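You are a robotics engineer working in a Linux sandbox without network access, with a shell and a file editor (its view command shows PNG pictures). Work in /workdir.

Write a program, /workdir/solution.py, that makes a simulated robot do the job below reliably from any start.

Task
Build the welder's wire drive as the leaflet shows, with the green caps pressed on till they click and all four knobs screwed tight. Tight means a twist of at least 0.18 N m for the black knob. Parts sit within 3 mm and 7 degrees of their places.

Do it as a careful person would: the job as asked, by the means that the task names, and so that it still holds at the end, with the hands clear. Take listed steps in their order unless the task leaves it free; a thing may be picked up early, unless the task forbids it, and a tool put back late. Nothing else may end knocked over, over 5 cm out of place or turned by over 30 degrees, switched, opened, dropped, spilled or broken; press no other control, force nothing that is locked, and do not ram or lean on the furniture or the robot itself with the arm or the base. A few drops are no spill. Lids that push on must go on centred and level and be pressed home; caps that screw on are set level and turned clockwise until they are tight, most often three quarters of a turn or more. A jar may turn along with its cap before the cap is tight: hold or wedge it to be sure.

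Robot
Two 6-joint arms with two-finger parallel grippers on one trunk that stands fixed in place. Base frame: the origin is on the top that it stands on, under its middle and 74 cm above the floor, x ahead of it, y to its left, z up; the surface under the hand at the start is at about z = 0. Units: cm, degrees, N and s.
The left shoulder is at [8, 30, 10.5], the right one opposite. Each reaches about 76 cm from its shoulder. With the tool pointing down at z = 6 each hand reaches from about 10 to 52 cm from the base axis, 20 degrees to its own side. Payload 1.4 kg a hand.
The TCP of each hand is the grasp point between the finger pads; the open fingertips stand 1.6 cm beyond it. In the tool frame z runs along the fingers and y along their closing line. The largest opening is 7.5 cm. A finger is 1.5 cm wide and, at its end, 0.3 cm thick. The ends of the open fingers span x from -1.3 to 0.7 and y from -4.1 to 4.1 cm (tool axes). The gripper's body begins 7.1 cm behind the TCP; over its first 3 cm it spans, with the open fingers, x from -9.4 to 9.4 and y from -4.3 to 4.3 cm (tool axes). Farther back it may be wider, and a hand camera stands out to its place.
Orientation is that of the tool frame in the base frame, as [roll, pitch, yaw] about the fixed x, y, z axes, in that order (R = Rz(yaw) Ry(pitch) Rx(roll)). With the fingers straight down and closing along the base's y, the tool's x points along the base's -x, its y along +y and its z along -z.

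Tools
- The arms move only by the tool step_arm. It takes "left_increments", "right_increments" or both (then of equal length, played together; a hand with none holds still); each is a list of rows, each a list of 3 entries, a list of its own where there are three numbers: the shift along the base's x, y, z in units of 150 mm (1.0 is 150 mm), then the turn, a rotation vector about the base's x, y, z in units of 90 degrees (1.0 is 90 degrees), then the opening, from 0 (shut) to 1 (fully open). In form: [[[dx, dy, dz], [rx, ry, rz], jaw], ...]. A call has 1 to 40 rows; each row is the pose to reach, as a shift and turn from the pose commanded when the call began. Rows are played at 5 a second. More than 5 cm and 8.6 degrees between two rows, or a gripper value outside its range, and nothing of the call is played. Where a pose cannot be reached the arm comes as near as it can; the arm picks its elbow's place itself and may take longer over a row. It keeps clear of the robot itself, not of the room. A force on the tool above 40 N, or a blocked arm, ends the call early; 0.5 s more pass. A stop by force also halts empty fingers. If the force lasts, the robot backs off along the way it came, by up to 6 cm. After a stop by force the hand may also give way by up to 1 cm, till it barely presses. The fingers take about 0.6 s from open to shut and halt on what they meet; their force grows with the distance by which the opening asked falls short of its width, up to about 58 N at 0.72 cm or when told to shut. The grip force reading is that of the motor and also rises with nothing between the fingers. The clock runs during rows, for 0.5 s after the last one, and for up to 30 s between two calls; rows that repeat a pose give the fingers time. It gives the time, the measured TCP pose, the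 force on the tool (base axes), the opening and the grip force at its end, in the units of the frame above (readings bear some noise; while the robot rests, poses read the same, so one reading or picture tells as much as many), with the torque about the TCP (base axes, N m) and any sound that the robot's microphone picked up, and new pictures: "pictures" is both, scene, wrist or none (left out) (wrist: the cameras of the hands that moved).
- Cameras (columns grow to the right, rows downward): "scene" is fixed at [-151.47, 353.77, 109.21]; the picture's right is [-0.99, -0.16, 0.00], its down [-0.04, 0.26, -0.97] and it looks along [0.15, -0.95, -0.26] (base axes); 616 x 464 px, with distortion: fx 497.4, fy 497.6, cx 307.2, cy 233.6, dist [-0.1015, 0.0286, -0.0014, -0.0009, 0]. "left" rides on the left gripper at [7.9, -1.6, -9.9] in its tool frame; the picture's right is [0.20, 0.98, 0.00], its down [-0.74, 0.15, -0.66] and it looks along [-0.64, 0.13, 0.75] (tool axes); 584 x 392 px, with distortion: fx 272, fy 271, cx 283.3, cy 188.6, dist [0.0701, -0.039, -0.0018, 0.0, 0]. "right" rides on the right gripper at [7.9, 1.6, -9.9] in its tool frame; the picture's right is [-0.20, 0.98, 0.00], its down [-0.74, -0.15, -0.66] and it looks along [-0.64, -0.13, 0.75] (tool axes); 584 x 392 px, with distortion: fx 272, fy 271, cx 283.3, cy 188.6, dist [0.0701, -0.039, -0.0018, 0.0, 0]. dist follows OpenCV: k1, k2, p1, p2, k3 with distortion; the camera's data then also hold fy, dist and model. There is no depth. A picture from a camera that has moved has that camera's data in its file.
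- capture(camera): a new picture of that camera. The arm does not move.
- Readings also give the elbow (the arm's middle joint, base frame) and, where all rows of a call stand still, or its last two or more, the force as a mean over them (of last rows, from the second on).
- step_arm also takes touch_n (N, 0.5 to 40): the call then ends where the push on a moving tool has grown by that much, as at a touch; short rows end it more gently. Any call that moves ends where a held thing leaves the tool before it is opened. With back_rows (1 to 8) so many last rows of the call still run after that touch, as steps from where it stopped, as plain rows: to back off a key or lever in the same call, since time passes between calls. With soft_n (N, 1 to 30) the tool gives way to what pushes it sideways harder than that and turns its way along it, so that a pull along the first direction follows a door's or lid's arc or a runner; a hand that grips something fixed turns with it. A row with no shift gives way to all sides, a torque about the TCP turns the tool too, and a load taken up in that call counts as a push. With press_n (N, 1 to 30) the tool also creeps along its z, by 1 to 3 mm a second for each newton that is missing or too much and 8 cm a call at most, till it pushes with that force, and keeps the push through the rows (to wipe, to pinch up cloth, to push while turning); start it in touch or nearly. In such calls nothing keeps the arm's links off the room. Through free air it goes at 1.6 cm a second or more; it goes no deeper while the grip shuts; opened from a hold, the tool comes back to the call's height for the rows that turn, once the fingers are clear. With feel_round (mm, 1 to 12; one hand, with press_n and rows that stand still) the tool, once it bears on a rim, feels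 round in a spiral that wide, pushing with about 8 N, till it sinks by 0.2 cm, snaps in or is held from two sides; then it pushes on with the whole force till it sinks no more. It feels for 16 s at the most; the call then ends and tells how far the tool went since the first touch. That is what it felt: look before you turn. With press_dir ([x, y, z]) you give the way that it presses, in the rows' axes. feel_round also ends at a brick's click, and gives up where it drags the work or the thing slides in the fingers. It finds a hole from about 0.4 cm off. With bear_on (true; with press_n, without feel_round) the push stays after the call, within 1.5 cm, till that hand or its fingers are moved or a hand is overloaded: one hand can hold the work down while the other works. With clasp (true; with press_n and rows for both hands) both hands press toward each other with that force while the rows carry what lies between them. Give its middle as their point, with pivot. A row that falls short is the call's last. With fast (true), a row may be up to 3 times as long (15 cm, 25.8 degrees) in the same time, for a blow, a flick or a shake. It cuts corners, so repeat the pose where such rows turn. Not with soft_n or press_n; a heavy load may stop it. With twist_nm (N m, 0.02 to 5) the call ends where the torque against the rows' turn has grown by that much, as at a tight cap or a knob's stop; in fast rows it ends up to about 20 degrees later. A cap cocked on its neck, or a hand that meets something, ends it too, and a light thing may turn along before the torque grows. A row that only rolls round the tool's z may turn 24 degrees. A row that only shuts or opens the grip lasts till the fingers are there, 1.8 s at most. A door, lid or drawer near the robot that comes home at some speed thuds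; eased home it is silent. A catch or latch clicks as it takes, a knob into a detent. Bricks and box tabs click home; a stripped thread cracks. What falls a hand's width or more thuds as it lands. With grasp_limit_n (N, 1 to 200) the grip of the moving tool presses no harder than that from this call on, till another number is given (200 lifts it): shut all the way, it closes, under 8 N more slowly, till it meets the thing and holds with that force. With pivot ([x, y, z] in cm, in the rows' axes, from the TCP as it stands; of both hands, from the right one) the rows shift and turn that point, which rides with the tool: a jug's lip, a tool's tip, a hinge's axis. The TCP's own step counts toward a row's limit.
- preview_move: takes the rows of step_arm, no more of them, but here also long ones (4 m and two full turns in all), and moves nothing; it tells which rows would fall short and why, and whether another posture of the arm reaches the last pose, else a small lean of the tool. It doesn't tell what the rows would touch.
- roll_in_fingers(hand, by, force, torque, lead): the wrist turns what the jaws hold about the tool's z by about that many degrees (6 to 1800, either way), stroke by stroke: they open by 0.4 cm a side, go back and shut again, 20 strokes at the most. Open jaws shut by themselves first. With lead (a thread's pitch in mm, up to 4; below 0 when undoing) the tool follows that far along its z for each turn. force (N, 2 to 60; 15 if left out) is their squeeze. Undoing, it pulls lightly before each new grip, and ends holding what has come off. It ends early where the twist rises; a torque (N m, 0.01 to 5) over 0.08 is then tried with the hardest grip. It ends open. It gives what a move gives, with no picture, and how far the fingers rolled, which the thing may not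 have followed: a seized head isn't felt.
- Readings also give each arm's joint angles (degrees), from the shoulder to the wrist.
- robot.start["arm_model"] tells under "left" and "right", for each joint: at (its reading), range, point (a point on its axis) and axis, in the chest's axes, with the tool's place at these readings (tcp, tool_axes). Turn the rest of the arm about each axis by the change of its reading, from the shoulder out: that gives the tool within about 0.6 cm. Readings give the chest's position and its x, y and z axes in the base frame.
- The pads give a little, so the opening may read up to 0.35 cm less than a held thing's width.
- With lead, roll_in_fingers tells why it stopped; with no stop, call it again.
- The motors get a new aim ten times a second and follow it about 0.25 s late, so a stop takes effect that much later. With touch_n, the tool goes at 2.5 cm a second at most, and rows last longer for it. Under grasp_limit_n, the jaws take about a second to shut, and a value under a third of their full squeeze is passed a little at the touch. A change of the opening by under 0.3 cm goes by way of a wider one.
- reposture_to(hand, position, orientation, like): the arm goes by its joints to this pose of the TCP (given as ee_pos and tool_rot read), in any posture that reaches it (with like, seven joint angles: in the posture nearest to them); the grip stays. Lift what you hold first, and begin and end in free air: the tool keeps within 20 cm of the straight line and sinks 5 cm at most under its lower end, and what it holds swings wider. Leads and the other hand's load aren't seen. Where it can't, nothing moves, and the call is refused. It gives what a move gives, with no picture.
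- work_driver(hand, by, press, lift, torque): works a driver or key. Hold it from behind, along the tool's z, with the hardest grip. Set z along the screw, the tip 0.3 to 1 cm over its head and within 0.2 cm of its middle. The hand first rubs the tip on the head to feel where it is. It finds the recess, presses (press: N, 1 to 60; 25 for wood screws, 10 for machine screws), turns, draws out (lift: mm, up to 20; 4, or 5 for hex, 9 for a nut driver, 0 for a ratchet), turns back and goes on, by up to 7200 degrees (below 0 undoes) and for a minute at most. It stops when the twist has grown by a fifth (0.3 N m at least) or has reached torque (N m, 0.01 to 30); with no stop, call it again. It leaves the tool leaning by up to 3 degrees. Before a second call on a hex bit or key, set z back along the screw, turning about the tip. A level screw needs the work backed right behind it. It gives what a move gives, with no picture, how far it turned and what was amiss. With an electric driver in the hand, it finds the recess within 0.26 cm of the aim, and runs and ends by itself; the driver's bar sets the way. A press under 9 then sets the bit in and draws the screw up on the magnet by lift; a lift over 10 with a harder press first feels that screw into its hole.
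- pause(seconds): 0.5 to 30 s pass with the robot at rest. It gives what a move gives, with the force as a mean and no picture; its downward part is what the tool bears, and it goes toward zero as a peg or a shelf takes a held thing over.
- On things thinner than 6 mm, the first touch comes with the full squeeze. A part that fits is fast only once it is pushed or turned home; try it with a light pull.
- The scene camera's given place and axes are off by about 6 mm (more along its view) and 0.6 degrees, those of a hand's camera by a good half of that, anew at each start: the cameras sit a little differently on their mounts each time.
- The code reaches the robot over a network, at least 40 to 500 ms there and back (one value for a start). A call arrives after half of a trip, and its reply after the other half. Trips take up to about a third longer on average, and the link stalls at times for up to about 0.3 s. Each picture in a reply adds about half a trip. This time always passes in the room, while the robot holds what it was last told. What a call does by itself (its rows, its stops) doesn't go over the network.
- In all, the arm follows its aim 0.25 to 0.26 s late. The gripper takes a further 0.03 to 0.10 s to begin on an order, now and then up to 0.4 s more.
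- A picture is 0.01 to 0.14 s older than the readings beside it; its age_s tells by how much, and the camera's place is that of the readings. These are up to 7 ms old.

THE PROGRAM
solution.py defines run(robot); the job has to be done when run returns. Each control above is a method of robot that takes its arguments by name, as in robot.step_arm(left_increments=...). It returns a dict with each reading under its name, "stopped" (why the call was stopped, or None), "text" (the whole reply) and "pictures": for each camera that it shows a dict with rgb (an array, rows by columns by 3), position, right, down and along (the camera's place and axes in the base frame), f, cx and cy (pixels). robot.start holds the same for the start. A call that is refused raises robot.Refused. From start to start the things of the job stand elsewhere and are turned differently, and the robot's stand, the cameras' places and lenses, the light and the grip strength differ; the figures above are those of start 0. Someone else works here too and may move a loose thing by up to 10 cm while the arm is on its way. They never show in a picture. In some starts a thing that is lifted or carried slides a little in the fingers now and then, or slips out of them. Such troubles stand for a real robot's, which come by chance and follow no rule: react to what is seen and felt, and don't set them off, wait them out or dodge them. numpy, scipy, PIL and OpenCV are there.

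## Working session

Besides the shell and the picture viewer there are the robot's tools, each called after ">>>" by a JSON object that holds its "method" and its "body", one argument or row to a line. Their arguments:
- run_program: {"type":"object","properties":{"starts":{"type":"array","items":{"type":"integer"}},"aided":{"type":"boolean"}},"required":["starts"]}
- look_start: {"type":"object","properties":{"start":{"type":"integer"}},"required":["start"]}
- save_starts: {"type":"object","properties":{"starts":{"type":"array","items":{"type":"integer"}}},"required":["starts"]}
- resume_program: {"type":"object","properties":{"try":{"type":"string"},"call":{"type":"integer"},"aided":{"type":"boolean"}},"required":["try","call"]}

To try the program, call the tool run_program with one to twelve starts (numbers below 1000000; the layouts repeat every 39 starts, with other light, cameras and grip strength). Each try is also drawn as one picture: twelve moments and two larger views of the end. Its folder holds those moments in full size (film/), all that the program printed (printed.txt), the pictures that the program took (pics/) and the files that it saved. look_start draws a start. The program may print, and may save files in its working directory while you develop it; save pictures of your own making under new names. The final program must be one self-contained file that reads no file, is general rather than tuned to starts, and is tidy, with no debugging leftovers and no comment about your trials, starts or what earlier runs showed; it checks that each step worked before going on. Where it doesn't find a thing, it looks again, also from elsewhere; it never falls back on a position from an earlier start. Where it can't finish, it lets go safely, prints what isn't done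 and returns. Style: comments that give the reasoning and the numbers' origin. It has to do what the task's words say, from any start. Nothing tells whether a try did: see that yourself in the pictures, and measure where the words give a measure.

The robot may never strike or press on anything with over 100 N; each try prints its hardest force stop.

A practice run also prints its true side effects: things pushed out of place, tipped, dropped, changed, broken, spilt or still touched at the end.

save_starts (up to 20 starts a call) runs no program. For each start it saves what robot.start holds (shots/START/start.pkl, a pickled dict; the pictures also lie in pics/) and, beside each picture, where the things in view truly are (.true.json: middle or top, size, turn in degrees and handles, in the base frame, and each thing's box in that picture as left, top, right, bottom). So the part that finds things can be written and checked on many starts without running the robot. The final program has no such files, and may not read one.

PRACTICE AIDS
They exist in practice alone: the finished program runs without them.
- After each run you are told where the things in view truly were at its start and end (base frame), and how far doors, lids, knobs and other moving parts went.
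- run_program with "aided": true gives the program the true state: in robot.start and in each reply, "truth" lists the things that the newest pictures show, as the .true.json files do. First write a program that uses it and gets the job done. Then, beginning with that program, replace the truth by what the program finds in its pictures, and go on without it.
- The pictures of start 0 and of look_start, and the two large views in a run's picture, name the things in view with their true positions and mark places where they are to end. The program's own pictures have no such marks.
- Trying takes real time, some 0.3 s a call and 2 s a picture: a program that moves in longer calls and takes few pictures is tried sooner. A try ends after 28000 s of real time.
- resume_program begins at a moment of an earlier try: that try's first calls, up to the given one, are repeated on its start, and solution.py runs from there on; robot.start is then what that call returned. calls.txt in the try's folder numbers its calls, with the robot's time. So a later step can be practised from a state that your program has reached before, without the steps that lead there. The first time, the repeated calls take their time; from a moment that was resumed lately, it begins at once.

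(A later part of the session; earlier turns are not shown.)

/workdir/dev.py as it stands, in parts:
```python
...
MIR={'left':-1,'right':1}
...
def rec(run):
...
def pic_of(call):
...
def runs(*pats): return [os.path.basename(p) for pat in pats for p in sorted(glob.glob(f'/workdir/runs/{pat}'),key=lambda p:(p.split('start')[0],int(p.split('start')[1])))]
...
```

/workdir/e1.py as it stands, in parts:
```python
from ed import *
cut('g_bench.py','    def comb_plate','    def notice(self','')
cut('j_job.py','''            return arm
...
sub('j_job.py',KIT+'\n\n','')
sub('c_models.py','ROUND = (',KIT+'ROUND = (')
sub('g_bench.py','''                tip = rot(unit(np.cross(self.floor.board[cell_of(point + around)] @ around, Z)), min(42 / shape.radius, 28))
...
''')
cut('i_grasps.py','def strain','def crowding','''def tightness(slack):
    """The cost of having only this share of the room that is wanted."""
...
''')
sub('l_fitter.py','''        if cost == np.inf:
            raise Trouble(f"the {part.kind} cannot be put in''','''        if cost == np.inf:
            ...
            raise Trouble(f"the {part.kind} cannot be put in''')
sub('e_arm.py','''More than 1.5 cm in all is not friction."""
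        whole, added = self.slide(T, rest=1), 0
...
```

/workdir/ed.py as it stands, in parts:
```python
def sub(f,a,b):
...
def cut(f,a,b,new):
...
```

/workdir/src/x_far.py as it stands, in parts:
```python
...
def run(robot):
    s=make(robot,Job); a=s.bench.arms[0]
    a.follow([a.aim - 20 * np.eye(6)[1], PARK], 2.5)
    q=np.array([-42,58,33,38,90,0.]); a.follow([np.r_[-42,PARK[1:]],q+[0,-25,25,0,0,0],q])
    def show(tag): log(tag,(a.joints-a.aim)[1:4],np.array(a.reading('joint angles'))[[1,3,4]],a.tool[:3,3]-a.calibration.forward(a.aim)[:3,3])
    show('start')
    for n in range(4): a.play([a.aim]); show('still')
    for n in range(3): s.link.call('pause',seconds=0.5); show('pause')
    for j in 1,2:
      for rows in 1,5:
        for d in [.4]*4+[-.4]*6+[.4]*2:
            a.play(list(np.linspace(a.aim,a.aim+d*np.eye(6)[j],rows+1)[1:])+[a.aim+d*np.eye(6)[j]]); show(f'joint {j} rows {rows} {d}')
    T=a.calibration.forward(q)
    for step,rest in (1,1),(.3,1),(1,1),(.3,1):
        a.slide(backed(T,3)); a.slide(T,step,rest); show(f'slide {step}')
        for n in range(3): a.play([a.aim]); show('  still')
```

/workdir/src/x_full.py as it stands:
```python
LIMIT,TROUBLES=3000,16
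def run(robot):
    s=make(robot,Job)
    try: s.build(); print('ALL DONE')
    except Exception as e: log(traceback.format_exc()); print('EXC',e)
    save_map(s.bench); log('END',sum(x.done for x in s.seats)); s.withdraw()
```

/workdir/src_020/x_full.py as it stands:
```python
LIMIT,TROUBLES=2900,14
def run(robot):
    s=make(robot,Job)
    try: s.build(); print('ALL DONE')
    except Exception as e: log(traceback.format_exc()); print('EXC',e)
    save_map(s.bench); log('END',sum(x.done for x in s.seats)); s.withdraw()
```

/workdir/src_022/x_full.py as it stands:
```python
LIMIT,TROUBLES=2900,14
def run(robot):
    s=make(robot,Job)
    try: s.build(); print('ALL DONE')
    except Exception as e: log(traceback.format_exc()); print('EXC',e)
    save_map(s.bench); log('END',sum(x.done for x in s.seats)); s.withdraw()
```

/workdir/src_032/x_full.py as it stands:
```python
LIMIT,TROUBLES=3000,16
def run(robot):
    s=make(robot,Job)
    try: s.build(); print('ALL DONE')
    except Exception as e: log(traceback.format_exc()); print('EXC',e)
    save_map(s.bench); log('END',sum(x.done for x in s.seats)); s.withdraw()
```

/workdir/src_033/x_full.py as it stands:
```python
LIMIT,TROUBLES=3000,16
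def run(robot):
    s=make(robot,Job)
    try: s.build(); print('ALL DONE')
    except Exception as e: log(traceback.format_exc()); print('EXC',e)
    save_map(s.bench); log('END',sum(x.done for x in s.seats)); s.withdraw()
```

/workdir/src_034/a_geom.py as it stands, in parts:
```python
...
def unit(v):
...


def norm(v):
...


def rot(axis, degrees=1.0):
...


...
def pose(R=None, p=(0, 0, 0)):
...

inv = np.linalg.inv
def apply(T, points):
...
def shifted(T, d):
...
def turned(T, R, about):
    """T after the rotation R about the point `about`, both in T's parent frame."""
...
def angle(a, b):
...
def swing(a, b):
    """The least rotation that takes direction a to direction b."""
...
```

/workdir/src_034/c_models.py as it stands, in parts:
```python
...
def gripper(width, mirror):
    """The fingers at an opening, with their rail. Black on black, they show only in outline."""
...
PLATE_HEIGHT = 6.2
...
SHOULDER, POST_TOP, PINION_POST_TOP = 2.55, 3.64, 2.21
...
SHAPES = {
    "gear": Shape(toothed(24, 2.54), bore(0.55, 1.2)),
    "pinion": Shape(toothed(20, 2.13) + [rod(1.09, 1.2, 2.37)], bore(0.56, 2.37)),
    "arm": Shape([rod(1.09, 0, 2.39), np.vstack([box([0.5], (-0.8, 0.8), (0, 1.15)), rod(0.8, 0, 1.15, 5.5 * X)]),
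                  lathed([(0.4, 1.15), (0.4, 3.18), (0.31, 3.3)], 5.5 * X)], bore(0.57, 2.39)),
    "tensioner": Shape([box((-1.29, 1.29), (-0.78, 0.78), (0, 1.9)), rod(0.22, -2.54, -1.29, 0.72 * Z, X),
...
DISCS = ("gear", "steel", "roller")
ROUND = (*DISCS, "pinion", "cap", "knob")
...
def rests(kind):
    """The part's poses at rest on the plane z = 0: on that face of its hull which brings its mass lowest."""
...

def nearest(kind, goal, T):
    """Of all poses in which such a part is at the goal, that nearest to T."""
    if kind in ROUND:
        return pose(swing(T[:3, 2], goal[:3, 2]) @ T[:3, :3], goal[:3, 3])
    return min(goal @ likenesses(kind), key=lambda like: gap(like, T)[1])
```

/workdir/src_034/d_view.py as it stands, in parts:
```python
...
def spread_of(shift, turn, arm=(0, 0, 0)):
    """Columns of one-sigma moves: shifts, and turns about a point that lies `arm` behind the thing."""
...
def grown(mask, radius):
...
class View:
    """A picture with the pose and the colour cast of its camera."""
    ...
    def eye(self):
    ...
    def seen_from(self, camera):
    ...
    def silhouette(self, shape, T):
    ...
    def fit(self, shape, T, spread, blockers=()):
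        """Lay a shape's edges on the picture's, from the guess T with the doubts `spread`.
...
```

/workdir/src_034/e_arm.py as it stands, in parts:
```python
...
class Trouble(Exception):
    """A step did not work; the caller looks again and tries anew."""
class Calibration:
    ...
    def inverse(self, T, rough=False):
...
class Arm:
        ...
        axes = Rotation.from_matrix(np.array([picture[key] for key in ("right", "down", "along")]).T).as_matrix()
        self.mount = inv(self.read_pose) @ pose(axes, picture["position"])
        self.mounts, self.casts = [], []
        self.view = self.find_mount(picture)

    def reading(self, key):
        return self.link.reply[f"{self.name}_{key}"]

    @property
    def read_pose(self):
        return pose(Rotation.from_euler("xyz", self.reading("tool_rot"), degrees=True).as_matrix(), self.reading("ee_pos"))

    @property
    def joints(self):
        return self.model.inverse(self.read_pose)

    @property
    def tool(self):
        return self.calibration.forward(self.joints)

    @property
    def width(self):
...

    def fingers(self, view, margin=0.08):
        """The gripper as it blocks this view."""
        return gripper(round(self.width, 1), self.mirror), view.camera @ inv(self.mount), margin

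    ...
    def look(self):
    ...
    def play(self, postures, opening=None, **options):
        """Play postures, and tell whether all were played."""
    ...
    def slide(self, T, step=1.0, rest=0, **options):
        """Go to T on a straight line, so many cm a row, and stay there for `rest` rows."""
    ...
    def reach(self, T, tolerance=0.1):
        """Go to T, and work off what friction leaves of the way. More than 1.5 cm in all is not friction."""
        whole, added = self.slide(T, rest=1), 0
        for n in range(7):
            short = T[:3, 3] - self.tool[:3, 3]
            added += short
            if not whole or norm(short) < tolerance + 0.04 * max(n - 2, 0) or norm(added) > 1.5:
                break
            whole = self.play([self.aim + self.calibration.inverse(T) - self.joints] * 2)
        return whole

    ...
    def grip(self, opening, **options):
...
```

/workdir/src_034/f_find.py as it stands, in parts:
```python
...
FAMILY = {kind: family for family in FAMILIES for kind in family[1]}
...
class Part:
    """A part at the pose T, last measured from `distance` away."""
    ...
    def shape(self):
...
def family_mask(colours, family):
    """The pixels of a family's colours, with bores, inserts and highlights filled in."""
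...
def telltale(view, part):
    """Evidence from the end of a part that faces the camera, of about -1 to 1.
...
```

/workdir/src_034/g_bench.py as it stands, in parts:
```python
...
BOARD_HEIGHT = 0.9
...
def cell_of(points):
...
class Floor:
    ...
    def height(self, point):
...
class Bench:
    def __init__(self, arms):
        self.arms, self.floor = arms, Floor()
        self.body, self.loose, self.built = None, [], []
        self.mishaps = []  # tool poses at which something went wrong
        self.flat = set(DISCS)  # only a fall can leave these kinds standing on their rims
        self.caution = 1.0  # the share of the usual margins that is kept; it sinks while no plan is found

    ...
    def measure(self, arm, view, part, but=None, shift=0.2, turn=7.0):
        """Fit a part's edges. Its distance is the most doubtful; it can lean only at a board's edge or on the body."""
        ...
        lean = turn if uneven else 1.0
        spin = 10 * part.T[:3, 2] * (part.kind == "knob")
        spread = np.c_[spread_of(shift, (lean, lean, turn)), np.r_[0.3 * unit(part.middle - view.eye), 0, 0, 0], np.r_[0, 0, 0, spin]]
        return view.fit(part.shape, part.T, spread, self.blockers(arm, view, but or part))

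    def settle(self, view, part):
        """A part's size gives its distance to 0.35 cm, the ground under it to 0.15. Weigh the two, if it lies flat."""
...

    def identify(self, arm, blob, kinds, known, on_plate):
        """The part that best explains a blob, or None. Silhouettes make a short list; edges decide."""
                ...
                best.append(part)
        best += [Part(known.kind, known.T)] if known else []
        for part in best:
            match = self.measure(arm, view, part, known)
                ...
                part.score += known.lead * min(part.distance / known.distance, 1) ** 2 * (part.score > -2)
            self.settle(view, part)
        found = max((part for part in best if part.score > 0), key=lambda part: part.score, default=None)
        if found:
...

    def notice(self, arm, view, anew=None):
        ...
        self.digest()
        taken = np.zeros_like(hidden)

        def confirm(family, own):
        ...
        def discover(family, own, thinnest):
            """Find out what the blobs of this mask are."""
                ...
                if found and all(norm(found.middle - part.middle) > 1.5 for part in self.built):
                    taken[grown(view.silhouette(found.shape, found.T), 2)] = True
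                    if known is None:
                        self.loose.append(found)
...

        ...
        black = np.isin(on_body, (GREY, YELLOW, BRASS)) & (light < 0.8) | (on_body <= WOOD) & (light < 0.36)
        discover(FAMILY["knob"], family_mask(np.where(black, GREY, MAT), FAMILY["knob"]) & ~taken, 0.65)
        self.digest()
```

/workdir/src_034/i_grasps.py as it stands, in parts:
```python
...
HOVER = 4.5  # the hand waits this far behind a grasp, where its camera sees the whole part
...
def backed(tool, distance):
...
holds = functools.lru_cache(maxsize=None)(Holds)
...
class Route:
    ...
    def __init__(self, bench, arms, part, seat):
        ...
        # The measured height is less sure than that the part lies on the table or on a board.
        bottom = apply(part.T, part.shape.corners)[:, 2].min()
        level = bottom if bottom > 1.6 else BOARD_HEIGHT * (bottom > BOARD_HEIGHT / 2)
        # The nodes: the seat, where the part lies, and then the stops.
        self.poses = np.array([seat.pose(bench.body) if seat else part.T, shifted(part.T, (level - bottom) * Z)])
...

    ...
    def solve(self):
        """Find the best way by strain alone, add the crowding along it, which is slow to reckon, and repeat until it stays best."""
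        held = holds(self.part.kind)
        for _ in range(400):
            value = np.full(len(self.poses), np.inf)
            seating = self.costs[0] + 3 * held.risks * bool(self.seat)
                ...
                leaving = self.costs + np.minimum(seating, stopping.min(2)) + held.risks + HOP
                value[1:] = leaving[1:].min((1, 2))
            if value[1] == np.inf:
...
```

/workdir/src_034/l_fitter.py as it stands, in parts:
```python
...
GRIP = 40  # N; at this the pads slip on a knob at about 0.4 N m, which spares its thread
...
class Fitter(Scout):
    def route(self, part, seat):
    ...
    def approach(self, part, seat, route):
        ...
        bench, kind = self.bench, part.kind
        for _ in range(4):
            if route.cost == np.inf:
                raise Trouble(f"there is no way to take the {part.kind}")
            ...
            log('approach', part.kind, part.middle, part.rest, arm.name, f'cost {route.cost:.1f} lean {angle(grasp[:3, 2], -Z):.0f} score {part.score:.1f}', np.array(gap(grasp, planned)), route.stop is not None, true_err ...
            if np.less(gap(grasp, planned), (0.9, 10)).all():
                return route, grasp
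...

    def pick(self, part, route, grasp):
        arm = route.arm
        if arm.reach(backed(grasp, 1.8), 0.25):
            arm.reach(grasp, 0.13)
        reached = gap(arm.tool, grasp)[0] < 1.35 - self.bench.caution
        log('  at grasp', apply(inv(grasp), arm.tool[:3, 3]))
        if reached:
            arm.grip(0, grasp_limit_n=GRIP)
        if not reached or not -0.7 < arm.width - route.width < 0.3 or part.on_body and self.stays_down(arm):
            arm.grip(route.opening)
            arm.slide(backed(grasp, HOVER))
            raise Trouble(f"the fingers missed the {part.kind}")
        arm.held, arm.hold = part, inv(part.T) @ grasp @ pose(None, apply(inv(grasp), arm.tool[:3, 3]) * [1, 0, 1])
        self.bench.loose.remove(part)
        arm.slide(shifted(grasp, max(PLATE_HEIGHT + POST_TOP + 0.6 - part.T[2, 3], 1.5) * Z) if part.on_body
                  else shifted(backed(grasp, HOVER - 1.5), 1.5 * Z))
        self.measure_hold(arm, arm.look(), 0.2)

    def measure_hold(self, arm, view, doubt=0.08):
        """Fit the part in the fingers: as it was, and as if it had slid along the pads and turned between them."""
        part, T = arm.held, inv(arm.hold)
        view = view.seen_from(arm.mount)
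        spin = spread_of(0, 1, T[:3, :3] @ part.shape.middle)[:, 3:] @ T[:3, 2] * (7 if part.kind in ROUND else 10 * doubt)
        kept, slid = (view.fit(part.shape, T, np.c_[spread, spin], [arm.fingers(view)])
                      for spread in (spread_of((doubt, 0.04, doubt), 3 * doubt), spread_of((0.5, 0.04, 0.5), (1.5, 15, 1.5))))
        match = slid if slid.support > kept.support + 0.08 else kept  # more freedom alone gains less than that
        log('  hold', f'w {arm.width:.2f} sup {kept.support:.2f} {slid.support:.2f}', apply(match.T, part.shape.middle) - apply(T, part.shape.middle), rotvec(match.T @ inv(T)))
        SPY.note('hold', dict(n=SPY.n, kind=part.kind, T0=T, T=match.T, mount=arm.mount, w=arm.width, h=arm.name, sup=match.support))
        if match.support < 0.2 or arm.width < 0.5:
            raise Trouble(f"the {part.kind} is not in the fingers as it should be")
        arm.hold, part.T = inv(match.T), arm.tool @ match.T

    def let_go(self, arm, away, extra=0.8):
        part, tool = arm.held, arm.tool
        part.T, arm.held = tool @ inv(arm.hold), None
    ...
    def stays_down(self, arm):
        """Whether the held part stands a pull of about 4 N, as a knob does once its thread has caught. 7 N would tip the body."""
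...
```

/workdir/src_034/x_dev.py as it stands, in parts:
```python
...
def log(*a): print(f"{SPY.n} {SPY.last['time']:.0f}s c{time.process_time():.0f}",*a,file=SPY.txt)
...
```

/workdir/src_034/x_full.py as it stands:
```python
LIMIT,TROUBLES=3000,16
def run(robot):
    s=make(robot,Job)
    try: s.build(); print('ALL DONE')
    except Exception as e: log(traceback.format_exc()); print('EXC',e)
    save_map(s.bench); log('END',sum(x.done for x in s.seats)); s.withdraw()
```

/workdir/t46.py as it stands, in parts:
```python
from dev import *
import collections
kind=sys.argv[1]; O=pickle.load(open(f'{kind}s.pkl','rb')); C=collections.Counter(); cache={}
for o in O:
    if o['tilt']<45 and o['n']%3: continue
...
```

```bash
cd /workdir && cat > p1.py <<'EOF'
from ed import *
sub('e_arm.py','''    def fingers(self, view, margin=0.08):''','''    @property
    def height_doubt(self):
        """One sigma of the hand's height. Far out, the arm sags more than the pictures of the body have taught."""
        return 0.1 + 0.025 * max(norm((self.tool[:3, 3] - self.base)[:2]) - 44, 0)

    def fingers(self, view, margin=0.08):''')
sub('e_arm.py','''        for n in range(7):
            short = T[:3, 3] - self.tool[:3, 3]
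            added += short
            if not whole or norm(short) < tolerance + 0.04 * max(n - 2, 0) or norm(added) > 1.5:
                break
            whole = self.play([self.aim + self.calibration.inverse(T) - self.joints] * 2)
''','''        gain = np.clip((self.joints[2] - 10) / 60, 0.35, 1)  # a stretched arm ends each call some mm off by chance alone
        for n in range(10):
            short = T[:3, 3] - self.tool[:3, 3]
            added += gain * short
            if not whole or norm(short) < tolerance + 0.03 * max(n - 2, 0) or norm(added) > 1.5:
                break
            whole = self.play([self.aim + gain * (self.calibration.inverse(T) - self.joints)] * 2)
''')
sub('g_bench.py','''        spread = np.c_[spread_of(shift, (lean, lean, turn)), np.r_[0.3 * unit(part.middle - view.eye), 0, 0, 0], np.r_[0, 0, 0, spin]]
''','''        depth = max(0.3, 1.3 * arm.height_doubt) * unit(part.middle - view.eye)
        spread = np.c_[spread_of(shift, (lean, lean, turn)), np.r_[depth, 0, 0, 0], np.r_[0, 0, 0, spin]]
''')
cut('g_bench.py','    def settle(self','    def identify(','''    def level(self, part):
        """The height of the ground under a part. At a board's edge, only the part's own height can tell."""
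        bottom = apply(part.T, part.shape.corners)[:, 2].min()
        at_edge = abs(self.floor.board[cell_of(part.middle)]) < 1
        return BOARD_HEIGHT * (bottom > BOARD_HEIGHT / 2) if at_edge else self.floor.height(part.middle)

    def settle(self, arm, view, part):
        """A part's size gives its distance, to 0.2 cm from 17 cm away; so does the ground, if it lies flat. Weigh the two."""
        rest, middle = rests(part.kind)[part.rest], part.middle
        up, ray = part.T[:3, :3] @ rest[2, :3], middle - view.eye
        above = middle[2] - apply(rest, part.shape.middle)[2] - self.level(part)
        by_size = 0.2 * norm(ray) * ray[2] / 17 ** 2
        if angle(up, Z) < 6 and abs(above) < 0.5 + 3 * arm.height_doubt:
            share = by_size ** 2 / (by_size ** 2 + arm.height_doubt ** 2)
            part.T = shifted(turned(part.T, swing(up, Z), middle), -share * above * ray / ray[2])

''')
sub('g_bench.py','self.settle(view, part)','self.settle(arm, view, part)')
sub('g_bench.py','''        best += [Part(known.kind, known.T)] if known else []
''','''        best += [Part(known.kind, T) for T in either_way_up(known.kind, known.T)] if known else []
''')
sub('g_bench.py','''                    taken[grown(view.silhouette(found.shape, found.T), 2)] = True
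                    if known is None:''','''                    area = grown(view.silhouette(found.shape, found.T), 2)
                    taken[area], doubtful[area] = True, found.kind in ("roller", "knob") and found.score < 6 + (known.lead if known else 0)
                    if known is None:''')
sub('g_bench.py','''        taken = np.zeros_like(hidden)
''','''        taken, doubtful = np.zeros((2, *hidden.shape), bool)
''')
sub('g_bench.py','''        discover(FAMILY["knob"], family_mask(''','''        taken[doubtful] = False
        discover(FAMILY["knob"], family_mask(''')
sub('c_models.py','''def nearest(kind, goal, T):''','''def either_way_up(kind, T):
    """The pose T and, for the kinds that look much the same that way, T upside down."""
    return [T] + [turned(T, rot(T[:3, 0], 180), apply(T, SHAPES[kind].middle))] * (kind in ("knob", "cap"))


def nearest(kind, goal, T):''')
sub('i_grasps.py','''        bottom = apply(part.T, part.shape.corners)[:, 2].min()
        level = bottom if bottom > 1.6 else BOARD_HEIGHT * (bottom > BOARD_HEIGHT / 2)
''','''        bottom = apply(part.T, part.shape.corners)[:, 2].min()
        level = bottom if bottom > 2.2 else bench.level(part)
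''')
EOF
python p1.py; cat ed.py; grep -h -B4 LOST runs/02[5-9]*/log.txt runs/03*/log.txt | grep -v STATE | cut -c1-150 | grep -E "LOST|>>" | head -70; ls -d runs/02[5-9]* runs/03* | wc -l
```

```text
def sub(f,a,b):
    f='/workdir/src/'+f; s=open(f).read(); assert s.count(a)==1,(f,a,s.count(a)); open(f,'w').write(s.replace(a,b))
def cut(f,a,b,new):
    f='/workdir/src/'+f; s=open(f).read(); assert s.count(a)==1,(f,a,s.count(a)); i=s.index(a); j=s.index(b,i+1) if b else len(s); open(f,'w').write(s[:i]+new+s[j:])
118 240s c30    >> stopped in row 9 (right hand): the held thing left the tool; the commanded pose is now the measured one | 
119 241s c30 LOST gear [ 26.03 -12.54  13.12]
193 330s c42    >> stopped in row 11 (right hand): the held thing left the tool; the commanded pose is now the measured one | 
194 331s c42 LOST arm [ 29.96 -25.87  14.87]
167 362s c42    >> stopped in row 1 (right hand): the held thing left the tool; the commanded pose is now the measured one | 
167 362s c42 LOST arm [ 24.55 -31.78   5.85]
411 758s c54    >> stopped in row 31 (right hand): the held thing left the tool; the commanded pose is now the measured one | 
411 758s c54 LOST yellow [ 33.9  -42.78  12.47]
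76 202s c26    >> stopped in row 9 (right hand): the held thing left the tool; the commanded pose is now the measured one | 
77 203s c26 LOST pinion [30.83 -2.01 14.68]
401 623s c72    >> stopped in row 5 (right hand): the held thing left the tool; the commanded pose is now the measured one | 
403 624s c72 LOST steel [ 41.34 -47.74   5.08]
114 239s c38    >> stopped in row 5 (right hand): the held thing left the tool; the commanded pose is now the measured one | 
116 240s c38 LOST gear [12.04 -6.43  5.  ]
222 415s c75    >> stopped in row 5 (left hand): the held thing left the tool; the commanded pose is now the measured one | 
224 416s c75 LOST arm [14.89  2.88  4.69]
577 1026s c193    >> stopped in row 5 (right hand): the held thing left the tool; the commanded pose is now the measured one | 
579 1027s c193 LOST steel [14.34  1.91  4.75]
591 1043s c195    >> stopped in row 1 (right hand): the held thing left the tool; the commanded pose is now the measured one | 
591 1043s c195 LOST steel [14.4   1.7   4.92]
386 641s c67    >> stopped in row 22 (left hand): the held thing left the tool; the commanded pose is now the measured one | 
387 642s c67 LOST steel [17.9  -3.95  3.6 ]
368 892s c107    >> stopped in row 10 (left hand): the held thing left the tool; the commanded pose is now the measured one | 
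369 893s c107 LOST steel [31.18  9.73 11.73]
145 318s c41    >> stopped in row 5 (right hand): the held thing left the tool; the commanded pose is now the measured one | 
147 319s c41 LOST arm [ 43.31 -43.02   6.52]
130 241s c38    >> stopped in row 10 (right hand): the held thing left the tool; the commanded pose is now the measured one | 
131 242s c38 LOST arm [ 38.2  -13.93  14.3 ]
44
```

```bash
cd /workdir && cat > t71.py <<'EOF'
from dev import *
R=[]
for run in runs('034*','033*','032*'):
    try: calls,notes=rec(run)
    except Exception: continue
    last=None
    for _,tag,d in notes:
        if tag!='hold' or d['kind'] not in ('knob','cap'): continue
        first=calls[d['n']-2][0]=='step_arm' and 'grasp_limit_n' in calls[d['n']-2][1]
        if not first: continue
        v=View(pic_of(calls[d['n']]),d['mount']); sh=SHAPES[d['kind']]; f=(gripper(round(d['w'],1),MIR[d['h']]),np.eye(4),.08); S=[]
        for T in either_way_up(d['kind'],d['T0']):
            spin = spread_of(0, 1, T[:3, :3] @ sh.middle)[:, 3:] @ T[:3, 2] * 7
            m=v.fit(sh,T,np.c_[spread_of((.2,.04,.2),.6),spin],[f]); S+=[m.support,telltale(v,Part(d['kind'],m.T))]
        R.append((d['kind'],S[2]-S[0],run,d['n'],np.array(S)))
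for k in 'knob','cap':
    Q=sorted([r for r in R if r[0]==k],key=lambda r:-r[1]); print(k,len(Q),np.percentile([r[1] for r in Q],[5,25,50,75,95]))
    for r in Q[:7]: print('  ',r[2],r[3],f'{r[1]:.2f}',r[4])
EOF
python t71.py
```

```text
knob 128 [-0.46 -0.42 -0.4  -0.32 -0.11]
   034_start132 856 0.23 [0.33 0.01 0.57 1.  ]
   034_start132 958 0.18 [0.39 0.43 0.57 0.35]
   033_start32 843 -0.05 [ 0.56 -0.02  0.51 -0.02]
   033_start35 781 -0.06 [ 0.56 -0.01  0.5  -0.  ]
   033_start33 859 -0.09 [ 0.58 -0.01  0.49 -0.  ]
   032_start21 799 -0.10 [ 0.57 -0.03  0.47 -0.03]
   034_start132 1016 -0.11 [ 0.62 -0.02  0.51 -0.02]
cap 67 [-0.24 -0.19 -0.17 -0.15 -0.07]
   034_start146 655 -0.05 [ 0.33 -0.36  0.28  0.  ]
   034_start148 557 -0.05 [ 0.68  1.5   0.63 -2.  ]
   034_start146 674 -0.05 [0.67 1.5  0.61 0.  ]
   034_start148 604 -0.07 [ 0.53 -0.01  0.47  0.  ]
   032_start20 559 -0.07 [0.62 1.5  0.55 0.  ]
   032_start20 600 -0.08 [ 0.64 -0.03  0.56  0.  ]
   034_start146 712 -0.09 [ 0.59 -0.03  0.5   0.  ]
```

```bash
cd /workdir && cat > p2.py <<'EOF'
from ed import *
cut('l_fitter.py','    def pick(self','        log(\'  hold\'','''    def pick(self, part, route, grasp):
        arm = route.arm
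        if arm.reach(backed(grasp, 1.8), 0.25):
            arm.reach(grasp, 0.13)
        short = apply(inv(grasp), arm.tool[:3, 3])
        log('  at grasp', short)
        # The tips are to stop 0.3 cm above the table, so they may meet it first. They would spring if they shut bearing on it.
        reached = norm(short * [1, 1, 0.6]) < 1.35 - self.bench.caution + self.bench.misses[part.kind, route.width] / 20
        if reached and short[2] < -0.25:
            arm.slide(arm.tool)
        if reached:
            arm.grip(0, grasp_limit_n=GRIP)
        if not reached or not -0.7 < arm.width - route.width < 0.3 or part.on_body and self.stays_down(arm):
            self.bench.misses[part.kind, route.width] += 1
            arm.grip(route.opening)
            arm.slide(backed(grasp, HOVER))
            raise Trouble(f"the fingers missed the {part.kind}")
        arm.held, arm.hold = part, inv(part.T) @ grasp @ pose(None, apply(inv(grasp), arm.tool[:3, 3]) * [1, 0, 1])
        self.bench.loose.remove(part)
        self.bench.misses.clear()
        arm.slide(shifted(grasp, max(PLATE_HEIGHT + POST_TOP + 0.6 - part.T[2, 3], 1.5) * Z) if part.on_body
                  else shifted(backed(grasp, HOVER - 1.5), 1.5 * Z))
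        self.measure_hold(arm, arm.look(), first=True)

    def measure_hold(self, arm, view, first=False):
        """Fit the part in the fingers: as it was, as if it had slid and turned between the pads, and at first also upside down."""
        part, T, doubt = arm.held, inv(arm.hold), 0.2 if first else 0.08
        view = view.seen_from(arm.mount)
        spin = spread_of(0, 1, T[:3, :3] @ part.shape.middle)[:, 3:] @ T[:3, 2] * (7 if part.kind in ROUND else 10 * doubt)
        guesses = [(way, spread_of((doubt, 0.04, doubt), 3 * doubt)) for way in either_way_up(part.kind, T)[:1 + first]]
        guesses.append((T, spread_of((0.5, 0.04, 0.5), (1.5, 15, 1.5))))
        matches = [view.fit(part.shape, guess, np.c_[spread, spin], [arm.fingers(view)]) for guess, spread in guesses]
        match = max(matches, key=lambda match: match.support + 0.08 * (match is matches[0]))  # more freedom alone gains less
''')
sub('l_fitter.py',"f'w {arm.width:.2f} sup {kept.support:.2f} {slid.support:.2f}'","f'w {arm.width:.2f} sup', np.array([m.support for m in matches])")
sub('g_bench.py','''        self.flat = set(DISCS)''','''        self.misses = collections.Counter()  # how often each (kind, width) of pinch has missed since the last one held
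        self.flat = set(DISCS)''')
sub('i_grasps.py','''        held = holds(self.part.kind)
        for _ in range(400):''','''        held = holds(self.part.kind)
        missed = np.array([self.bench.misses[self.part.kind, width] for width in held.widths]) ** 2
        for _ in range(400):''')
sub('i_grasps.py','''                value[1:] = leaving''','''                leaving[1] += missed
                value[1:] = leaving''')
EOF
python p2.py; head -20 src/a_geom.py; grep -n "" runs/034_start124/log.txt | grep -E "steel" | cut -c1-170 | sed -n 1,40p
```

```text
import contextlib
import copy
import functools
import itertools
import re

import cv2
import numpy as np
from scipy import ndimage
from scipy.optimize import least_squares
from scipy.spatial import ConvexHull
from scipy.spatial.distance import cdist
from scipy.spatial.transform import Rotation

# ----------------------------------------------------------------------------
# Rigid motions. Lengths are in cm, angles in degrees, poses are 4 x 4 arrays or stacks of them.
# ----------------------------------------------------------------------------
X, Y, Z = np.eye(3)
DOWN = np.diag([-1.0, 1.0, -1.0])  # fingers down, the camera on the robot's side

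231:447 924s c111 approach steel [31.95 36.41  0.6 ] 0 left cost 5.5 lean 15 score 15.0 [0.11 3.89] False 
246:466 954s c112   RESULT steel sup 0.53 off 0.06 turn 1.7 
248:469 968s c114 approach steel [ 18.33 -31.72   1.12] 0 right cost 6.6 lean 10 score 13.8 [ 0.2  11.65] False 
249:471 981s c115 approach steel [ 18.47 -31.86   1.01] 0 right cost 5.2 lean 20 score 17.1 [ 0.39 12.8 ] False 
250:473 990s c117 approach steel [ 18.32 -31.72   1.11] 0 right cost 6.6 lean 11 score 19.2 [ 0.42 12.06] False 
251:475 1001s c118 approach steel [ 18.46 -31.84   1.01] 0 right cost 5.1 lean 19 score 16.7 [ 0.36 11.77] False 
252:475 1001s c118 TROUBLE the steel looks different each time
254:477 1013s c120 approach steel [ 18.3  -31.71   1.13] 0 right cost 6.6 lean 10 score 18.8 [ 0.42 11.79] False 
255:479 1025s c121 approach steel [ 18.44 -31.87   1.06] 0 right cost 5.1 lean 20 score 16.9 [ 0.39 12.4 ] False 
256:481 1032s c122 approach steel [ 18.25 -31.66   1.24] 0 right cost 6.6 lean 10 score 18.9 [ 0.52 12.24] False 
257:483 1046s c123 approach steel [ 18.47 -31.82   1.08] 0 right cost 5.1 lean 21 score 16.9 [ 0.42 13.5 ] False 
258:483 1046s c124 TROUBLE the steel looks different each time
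260:485 1056s c126 approach steel [ 18.32 -31.73   1.13] 0 right cost 6.7 lean 11 score 18.8 [ 0.37 13.14] False 
261:487 1067s c127 approach steel [ 18.46 -31.84   1.02] 0 right cost 5.1 lean 20 score 16.8 [ 0.35 11.94] False 
262:489 1076s c129 approach steel [ 18.3  -31.74   1.15] 0 right cost 6.6 lean 11 score 19.0 [ 0.4  11.87] False 
263:491 1087s c130 approach steel [ 18.47 -31.82   1.05] 0 right cost 5.1 lean 20 score 16.8 [ 0.32 12.27] False 
264:491 1087s c130 TROUBLE the steel looks different each time
266:491 1087s c130 search steel
267:495 1107s c133 approach steel [ 18.31 -31.77   1.07] 0 right cost 6.5 lean 10 score 15.2 [ 0.47 12.44] False 
268:497 1120s c134 approach steel [ 18.43 -31.91   0.96] 0 right cost 5.5 lean 22 score 16.4 [ 0.41 13.73] False 
269:499 1130s c136 approach steel [ 18.33 -31.72   1.12] 0 right cost 6.7 lean 11 score 18.9 [ 0.48 11.57] False 
270:501 1139s c137 approach steel [ 18.46 -31.85   1.02] 0 right cost 5.2 lean 20 score 17.1 [ 0.35 11.07] False 
271:501 1139s c138 TROUBLE the steel looks different each time
273:503 1153s c139 approach steel [ 18.3  -31.74   1.12] 0 right cost 6.6 lean 10 score 18.8 [ 0.4 12.3] False 
274:505 1164s c140 approach steel [ 18.45 -31.84   1.05] 0 right cost 5.1 lean 20 score 17.2 [ 0.35 12.98] False 
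275:507 1174s c142 approach steel [ 18.31 -31.72   1.15] 0 right cost 6.6 lean 10 score 19.0 [ 0.43 12.94] False 
276:509 1186s c143 approach steel [ 18.46 -31.84   1.02] 0 right cost 5.1 lean 20 score 16.5 [ 0.38 12.81] False 
277:509 1186s c144 TROUBLE the steel looks different each time
279:511 1202s c145 approach steel [ 18.29 -31.72   1.15] 0 right cost 6.6 lean 10 score 19.1 [ 0.43 12.97] False 
280:513 1215s c146 approach steel [ 18.46 -31.83   1.02] 0 right cost 5.3 lean 21 score 16.8 [ 0.37 13.77] False 
281:515 1223s c147 approach steel [ 18.29 -31.7    1.2 ] 0 right cost 6.7 lean 11 score 19.0 [ 0.46 12.41] False 
282:517 1230s c148 approach steel [ 18.45 -31.83   1.07] 0 right cost 5.1 lean 20 score 16.9 [ 0.38 11.66] False 
283:517 1230s c149 TROUBLE the steel looks different each time
285:517 1230s c149 search steel
286:521 1247s c151 approach steel [ 18.33 -31.78   1.05] 0 right cost 6.4 lean 9 score 15.8 [ 0.49 11.97] False 
287:523 1262s c153 approach steel [ 18.31 -31.6    1.31] 0 right cost 5.4 lean 21 score 16.5 [ 0.29 13.47] False 
288:525 1268s c154 approach steel [ 18.35 -31.74   1.07] 0 right cost 6.6 lean 10 score 18.7 [ 0.31 12.77] False 
289:527 1281s c155 approach steel [ 18.5  -31.89   1.01] 0 right cost 5.5 lean 20 score 16.7 [ 0.41 13.76] False 
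290:527 1281s c156 TROUBLE the steel looks different each time
292:529 1295s c157 approach steel [ 18.31 -31.7    1.13] 0 right cost 6.6 lean 10 score 18.9 [ 0.48 12.11] False 
```

```bash
cd /workdir && cat > p3.py <<'EOF'
from ed import *
sub('a_geom.py','import contextlib\n','import collections\nimport contextlib\n')
sub('l_fitter.py','''        for _ in range(4):
            if route.cost == np.inf:''','''        for n in range(4):
            if route.cost == np.inf:''')
sub('l_fitter.py','(0.9, 10)).all():','(0.9 + 0.1 * n, 10 + 3 * n)).all():')
EOF
python p3.py; cat see.py; grep -n "STATE" runs/034_start130/log.txt | awk '$NF>330' | head -5;  grep -n "STATE" runs/034_start128/log.txt | awk '$NF>330' | head -3; grep -n "STATE" runs/034_start140/log.txt | awk '$NF>110' | head -4; grep -n "STATE" runs/034_start147/log.txt | awk '$NF>300' | head -3;  grep -n "STATE" runs/034_start132/log.txt | awk '$NF>800' | head -9; RAW=1 python see.py 034_start130 381 390 416 431
```

```text
"""see.py run n1 n2 ... : pictures (nearest at/after call n) with overlays; z suffix zooms on the fingertips"""
from dev import *
run=sys.argv[1]; calls,notes=rec(run); ims=[]; zoom=False
for a in sys.argv[2:]:
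    if a=='z': zoom=True; continue
    ns=range(int(a.split('-')[0]),int(a.split('-')[-1])+1) if '-' in a else [next(i for i in range(int(a),len(calls)) if calls[i][0]=='capture')]
    for n in ns:
        if n>=len(calls) or calls[n][0]!='capture': continue
        p=pic_of(calls[n]); N={t:d for _,t,d in notes if isinstance(d,dict) and d.get('n')==n}; items=[]; cam=np.eye(4)
        if 'sight' in N:
            d=N['sight']; cam=d['camera']; B=[(SHAPES[k],T,-.03) for k,T in d['built']]+[(gripper(round(d['w'],1),MIR[d['h']]),cam@inv(d['mount']),0)]
            if d['held'] is not None: items.append((SHAPES[d['seat'][0]],d['held'],B[-1:],(255,0,255))); B.append((SHAPES[d['seat'][0]],d['held'],0))
            else: items.append((SHAPES[d['seat'][0]],d['seat'][1],B,(0,255,255)))
            items.append((BODY,d['body'],B,(0,255,0)))
        elif 'notice' in N:
            d=N['notice']; cam=d['camera']; items=[(SHAPES[x[0]],x[1],[],(255,0,255)) for x in d['loose']]+[(SHAPES[x[0]],x[1],[],(0,255,255)) for x in d['built']]
        elif 'hold' in N:
            d=N['hold']; cam=d['mount']; items=[(SHAPES[d['kind']],d['T'],[(gripper(round(d['w'],1),MIR[d['h']]),np.eye(4),0)],(255,0,255))]
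        if os.environ.get('RAW'): items=[]
        im=draw(View(p,cam),p['rgb'],items,2 if zoom else 1,(170,50,400,270) if zoom else None,.8); cv2.putText(im,str(n),(3,16),0,.6,(0,255,255),2); ims.append(im)
if os.path.exists('pics/m.png'): os.remove('pics/m.png')
mont(ims,'pics/m.png',min(4 if zoom else 3,len(ims)),1,False)
73:177 501s c70 STATE 500.9 call 352
79:195 573s c79 STATE 573.3 call 450
97:219 612s c81 STATE 611.8 call 474
112:238 648s c86 STATE 647.5 call 502
127:261 689s c90 STATE 688.7 call 525
175:321 549s c68 STATE 549.0 call 332
192:344 588s c72 STATE 588.4 call 355
209:366 620s c75 STATE 619.9 call 377
73:126 225s c34 STATE 225.1 call 126
75:128 234s c37 STATE 233.8 call 128
90:166 328s c51 STATE 328.4 call 177
94:175 344s c54 STATE 344.3 call 200
149:302 522s c65 STATE 521.6 call 314
178:344 586s c69 STATE 586.2 call 356
182:358 610s c71 STATE 610.0 call 370
278:492 1200s c111 STATE 1200.3 call 830
298:518 1244s c113 STATE 1244.0 call 856
320:545 1287s c115 STATE 1286.6 call 883
339:572 1339s c119 STATE 1339.4 call 910
347:582 1358s c120 STATE 1357.5 call 920
353:601 1396s c122 STATE 1395.9 call 939
366:625 1439s c123 STATE 1438.8 call 963
406:677 1544s c132 STATE 1543.8 call 1023
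426:739 1740s c133 STATE 1739.5 call 1085
```

View /workdir/pics/m.png

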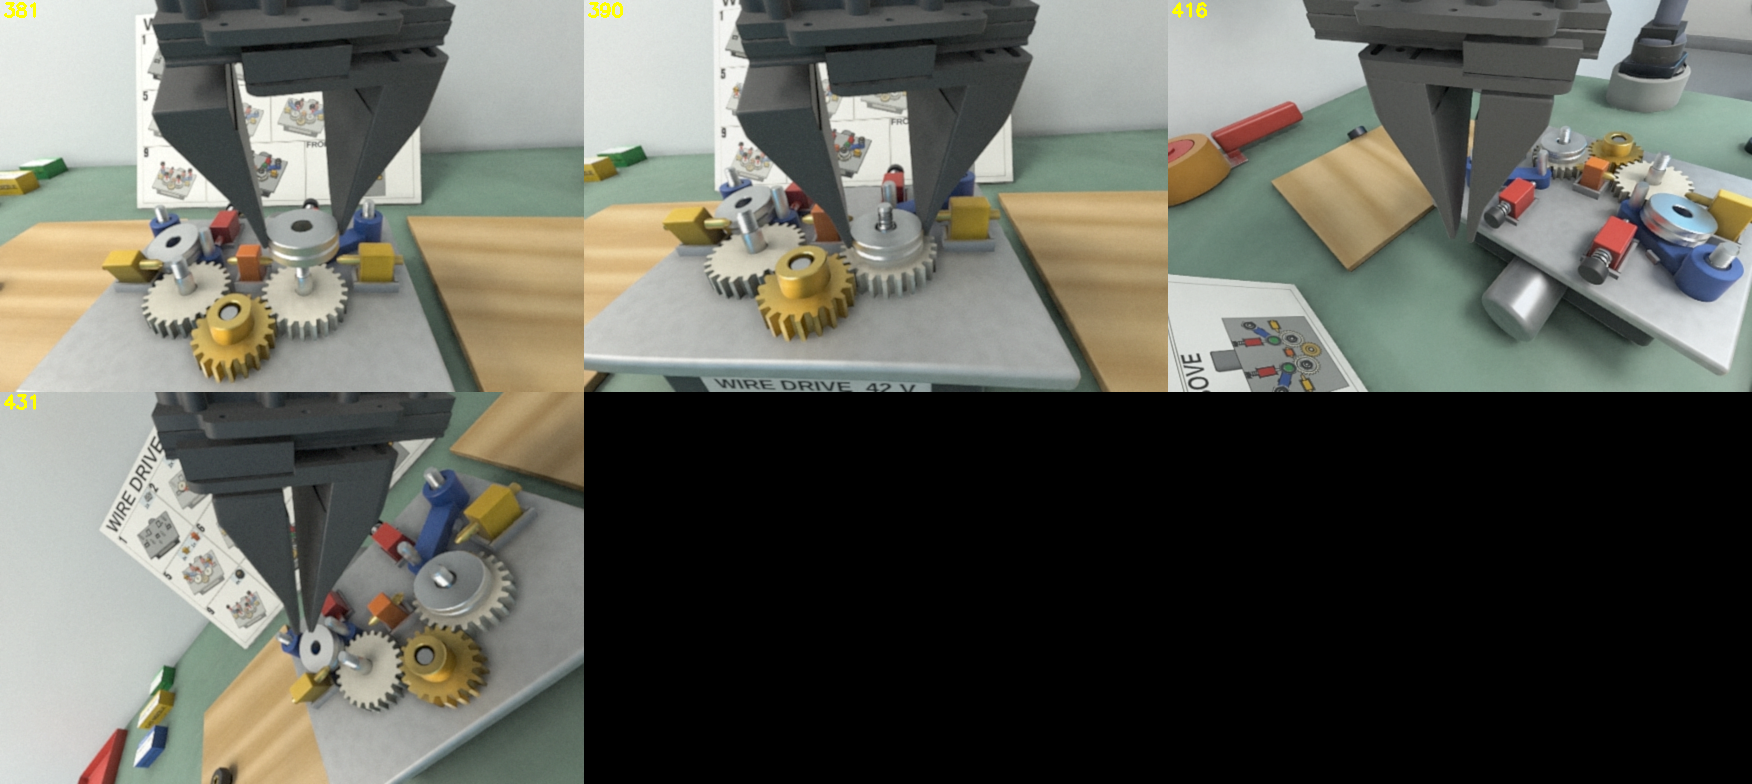

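```bash
cd /workdir && sed -i 's/^LIMIT,TROUBLES=.*/LIMIT,TROUBLES=220,8/' src/x_full.py && ./mk.sh src/x_full.py
```

```text
(no output)
```

>>> {"method": "resume_program", "body": {
  "try": "034_start128",
  "call": 377
}}

```text
start 128: the program ran to its end; ended at 869 s after 477 calls; force stops 0; side effects: none; picture: runs/036_start128/film.png
truly, at the start (base frame, cm): white drive gear middle [30.3, 7.0, 0.6], turned 93.0 degrees; grooved steel roller middle [38.4, -14.6, 1.5], turned 119.0 degrees; blue pressure arm middle [39.2, 3.8, 2.2], turned 79.0 degrees; red tensioner middle [23.4, 4.8, 1.0], turned -5.0 degrees; white drive gear middle [9.6, -55.0, 0.6], turned 56.0 degrees; blue pressure arm middle [47.6, -51.2, 2.6], turned -173.0 degrees; brass pinion middle [24.1, -4.6, 2.1], turned 87.0 degrees; black knob middle [52.2, -2.1, 0.9], turned -42.0 degrees; black knob middle [41.9, -61.5, 1.8], turned -52.0 degrees; wire drive body middle [33.5, -35.0, 4.9], turned -90.0 degrees; contact tip box middle [53.5, 20.0, 1.4], turned -90.0 degrees; orange spatter blanket middle [24.5, 38.9, 2.3], its own corners [[22.6, 40.0, 0.1], [19.7, 25.6, 2.7], [24.0, 37.9, 6.7], [31.9, 54.5, 0.6]], 24% lying open; leaflet middle [62.5, -35.0, 13.3], turned -90.0 degrees; drive parts board middle [34.5, -10.0, 0.5], turned -90.0 degrees; gas nozzle box middle [61.5, 20.0, 1.8], turned -90.0 degrees; blanket weight middle [32.4, 58.5, 2.3], turned -90.0 degrees
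truly, at the end (base frame, cm): brass pinion middle [26.7, -35.0, 7.4], turned -16.0 degrees; wire drive body middle [33.5, -35.0, 4.9], turned -90.0 degrees; leaflet middle [62.5, -35.0, 13.3], turned -90.0 degrees; orange spatter blanket middle [24.5, 38.9, 2.3], its own corners [[22.6, 40.0, 0.1], [19.7, 25.6, 2.7], [24.0, 37.9, 6.7], [31.9, 54.5, 0.6]], 24% lying open; drive parts board middle [34.5, -10.0, 0.5], turned -90.0 degrees
truly, parts that move: brown carton back wall turns from 90 (shut) to 0 (open) degrees: 178 at the start, 178 to 178 on the way, 178 at the end; brown carton back bottom flap turns from 90 (shut) to 0 (open) degrees: 0 at the start, 0 to 0 on the way, 0 at the end; brown carton left bottom flap turns from 90 (shut) to 0 (open) degrees: 0 at the start, 0 to 0 on the way, 0 at the end; brown carton front bottom flap turns from 90 (shut) to 0 (open) degrees: 0 at the start, 0 to 0 on the way, 0 at the end; brown carton left wall turns from 90 (shut) to 0 (open) degrees: 2 at the start, 2 to 2 on the way, 2 at the end; brown carton left top flap turns from 90 (shut) to 0 (open) degrees: 0 at the start, 0 to 0 on the way, 0 at the end; brown carton back top flap turns from 90 (shut) to 0 (open) degrees: 0 at the start, 0 to 0 on the way, 0 at the end
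EXC dev limit
```

>>> {"method": "resume_program", "body": {
  "try": "034_start140",
  "call": 128
}}

```text
start 140: the program ran to its end; ended at 481 s after 153 calls; force stops 0; side effects: none; picture: runs/037_start140/film.png
truly, at the start (base frame, cm): red tensioner middle [32.0, -26.7, 1.9], turned 69.0 degrees; blue pressure arm middle [58.5, -72.1, 1.7], turned -123.0 degrees; black knob middle [48.2, -37.0, 0.9], turned -169.0 degrees; black knob middle [47.0, -25.8, 1.8], turned 174.0 degrees; black knob middle [47.8, -53.1, 0.9], turned -131.0 degrees; drive parts board middle [34.5, -20.0, 0.5], turned -90.0 degrees; orange spatter blanket middle [24.5, 28.9, 2.3], its own corners [[22.6, 30.0, 0.1], [19.7, 15.6, 2.7], [24.0, 27.9, 6.7], [31.9, 44.5, 0.6]], 24% lying open; wire drive body middle [33.5, -45.0, 4.9], turned -90.0 degrees; blanket weight middle [32.4, 48.5, 2.3], turned -90.0 degrees; leaflet middle [61.6, -43.1, 13.3], turned -89.0 degrees; contact tip box middle [53.5, 10.0, 1.4], turned -90.0 degrees; red blanket tray middle [58.0, 45.0, 1.5], turned -90.0 degrees; blanket weight middle [25.1, 49.3, 2.3], turned -90.0 degrees; blanket weight middle [17.9, 48.5, 2.3], turned -90.0 degrees; gas nozzle box middle [61.5, 10.0, 1.8], turned -90.0 degrees; weight rack middle [21.5, 57.5, 0.9], turned -90.0 degrees
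truly, at the end (base frame, cm): wire drive body middle [33.5, -45.0, 4.9], turned -90.0 degrees; orange spatter blanket middle [24.5, 28.9, 2.3], its own corners [[22.6, 30.0, 0.1], [19.7, 15.6, 2.7], [24.0, 27.9, 6.7], [31.9, 44.5, 0.6]], 24% lying open; drive parts board middle [34.5, -20.0, 0.5], turned -90.0 degrees; leaflet middle [61.6, -43.1, 13.3], turned -89.0 degrees; blanket weight middle [32.4, 48.5, 2.3], turned -90.0 degrees
truly, parts that move: brown carton back bottom flap turns from 90 (shut) to 0 (open) degrees: 0 at the start, 0 to 0 on the way, 0 at the end
EXC dev limit
```

>>> {"method": "resume_program", "body": {
  "try": "034_start147",
  "call": 356
}}

```text
start 147: the program ran to its end; ended at 820 s after 148 calls; force stops 0; side effects: none; picture: runs/038_start147/film.png
truly, at the start (base frame, cm): white drive gear middle [24.6, -12.8, 1.5], turned 151.0 degrees; blue pressure arm middle [33.4, 6.8, 1.7], turned 78.0 degrees; yellow wire guide middle [51.0, -1.5, 0.6], turned 76.0 degrees; white drive gear middle [38.1, -72.2, 1.2], turned 175.0 degrees; grooved steel roller middle [51.7, -66.4, 0.6], turned 31.0 degrees; blue pressure arm middle [11.7, -64.7, 1.7], turned 73.0 degrees; red tensioner middle [13.2, -56.4, 1.0], turned -74.0 degrees; black pressure roller middle [36.4, -58.4, 1.5], turned -163.0 degrees; yellow wire guide middle [19.1, -40.4, 1.4], turned -25.0 degrees; orange middle guide middle [35.6, -54.0, 2.3], turned -162.0 degrees; green axle cap middle [11.5, -39.8, 0.7], turned 28.0 degrees; black knob middle [46.1, -63.2, 1.8], turned 77.0 degrees; black knob middle [41.5, -50.9, 1.8], turned 14.0 degrees; contact tip box middle [53.5, 20.0, 1.4], turned -90.0 degrees; orange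 spatter blanket middle [24.5, 38.9, 2.3], its own corners [[22.6, 40.0, 0.1], [19.7, 25.6, 2.7], [24.0, 37.9, 6.7], [31.9, 54.5, 0.6]], 24% lying open; drive parts board middle [34.5, -60.0, 0.5], turned -90.0 degrees
truly, at the end (base frame, cm): yellow wire guide middle [31.2, -27.4, 7.6], turned -90.0 degrees; orange spatter blanket middle [24.5, 38.9, 2.3], its own corners [[22.6, 40.0, 0.1], [19.7, 25.6, 2.7], [24.0, 37.9, 6.7], [31.9, 54.5, 0.6]], 24% lying open; wire drive body middle [33.5, -35.0, 4.9], turned -90.0 degrees
EXC dev limit
```

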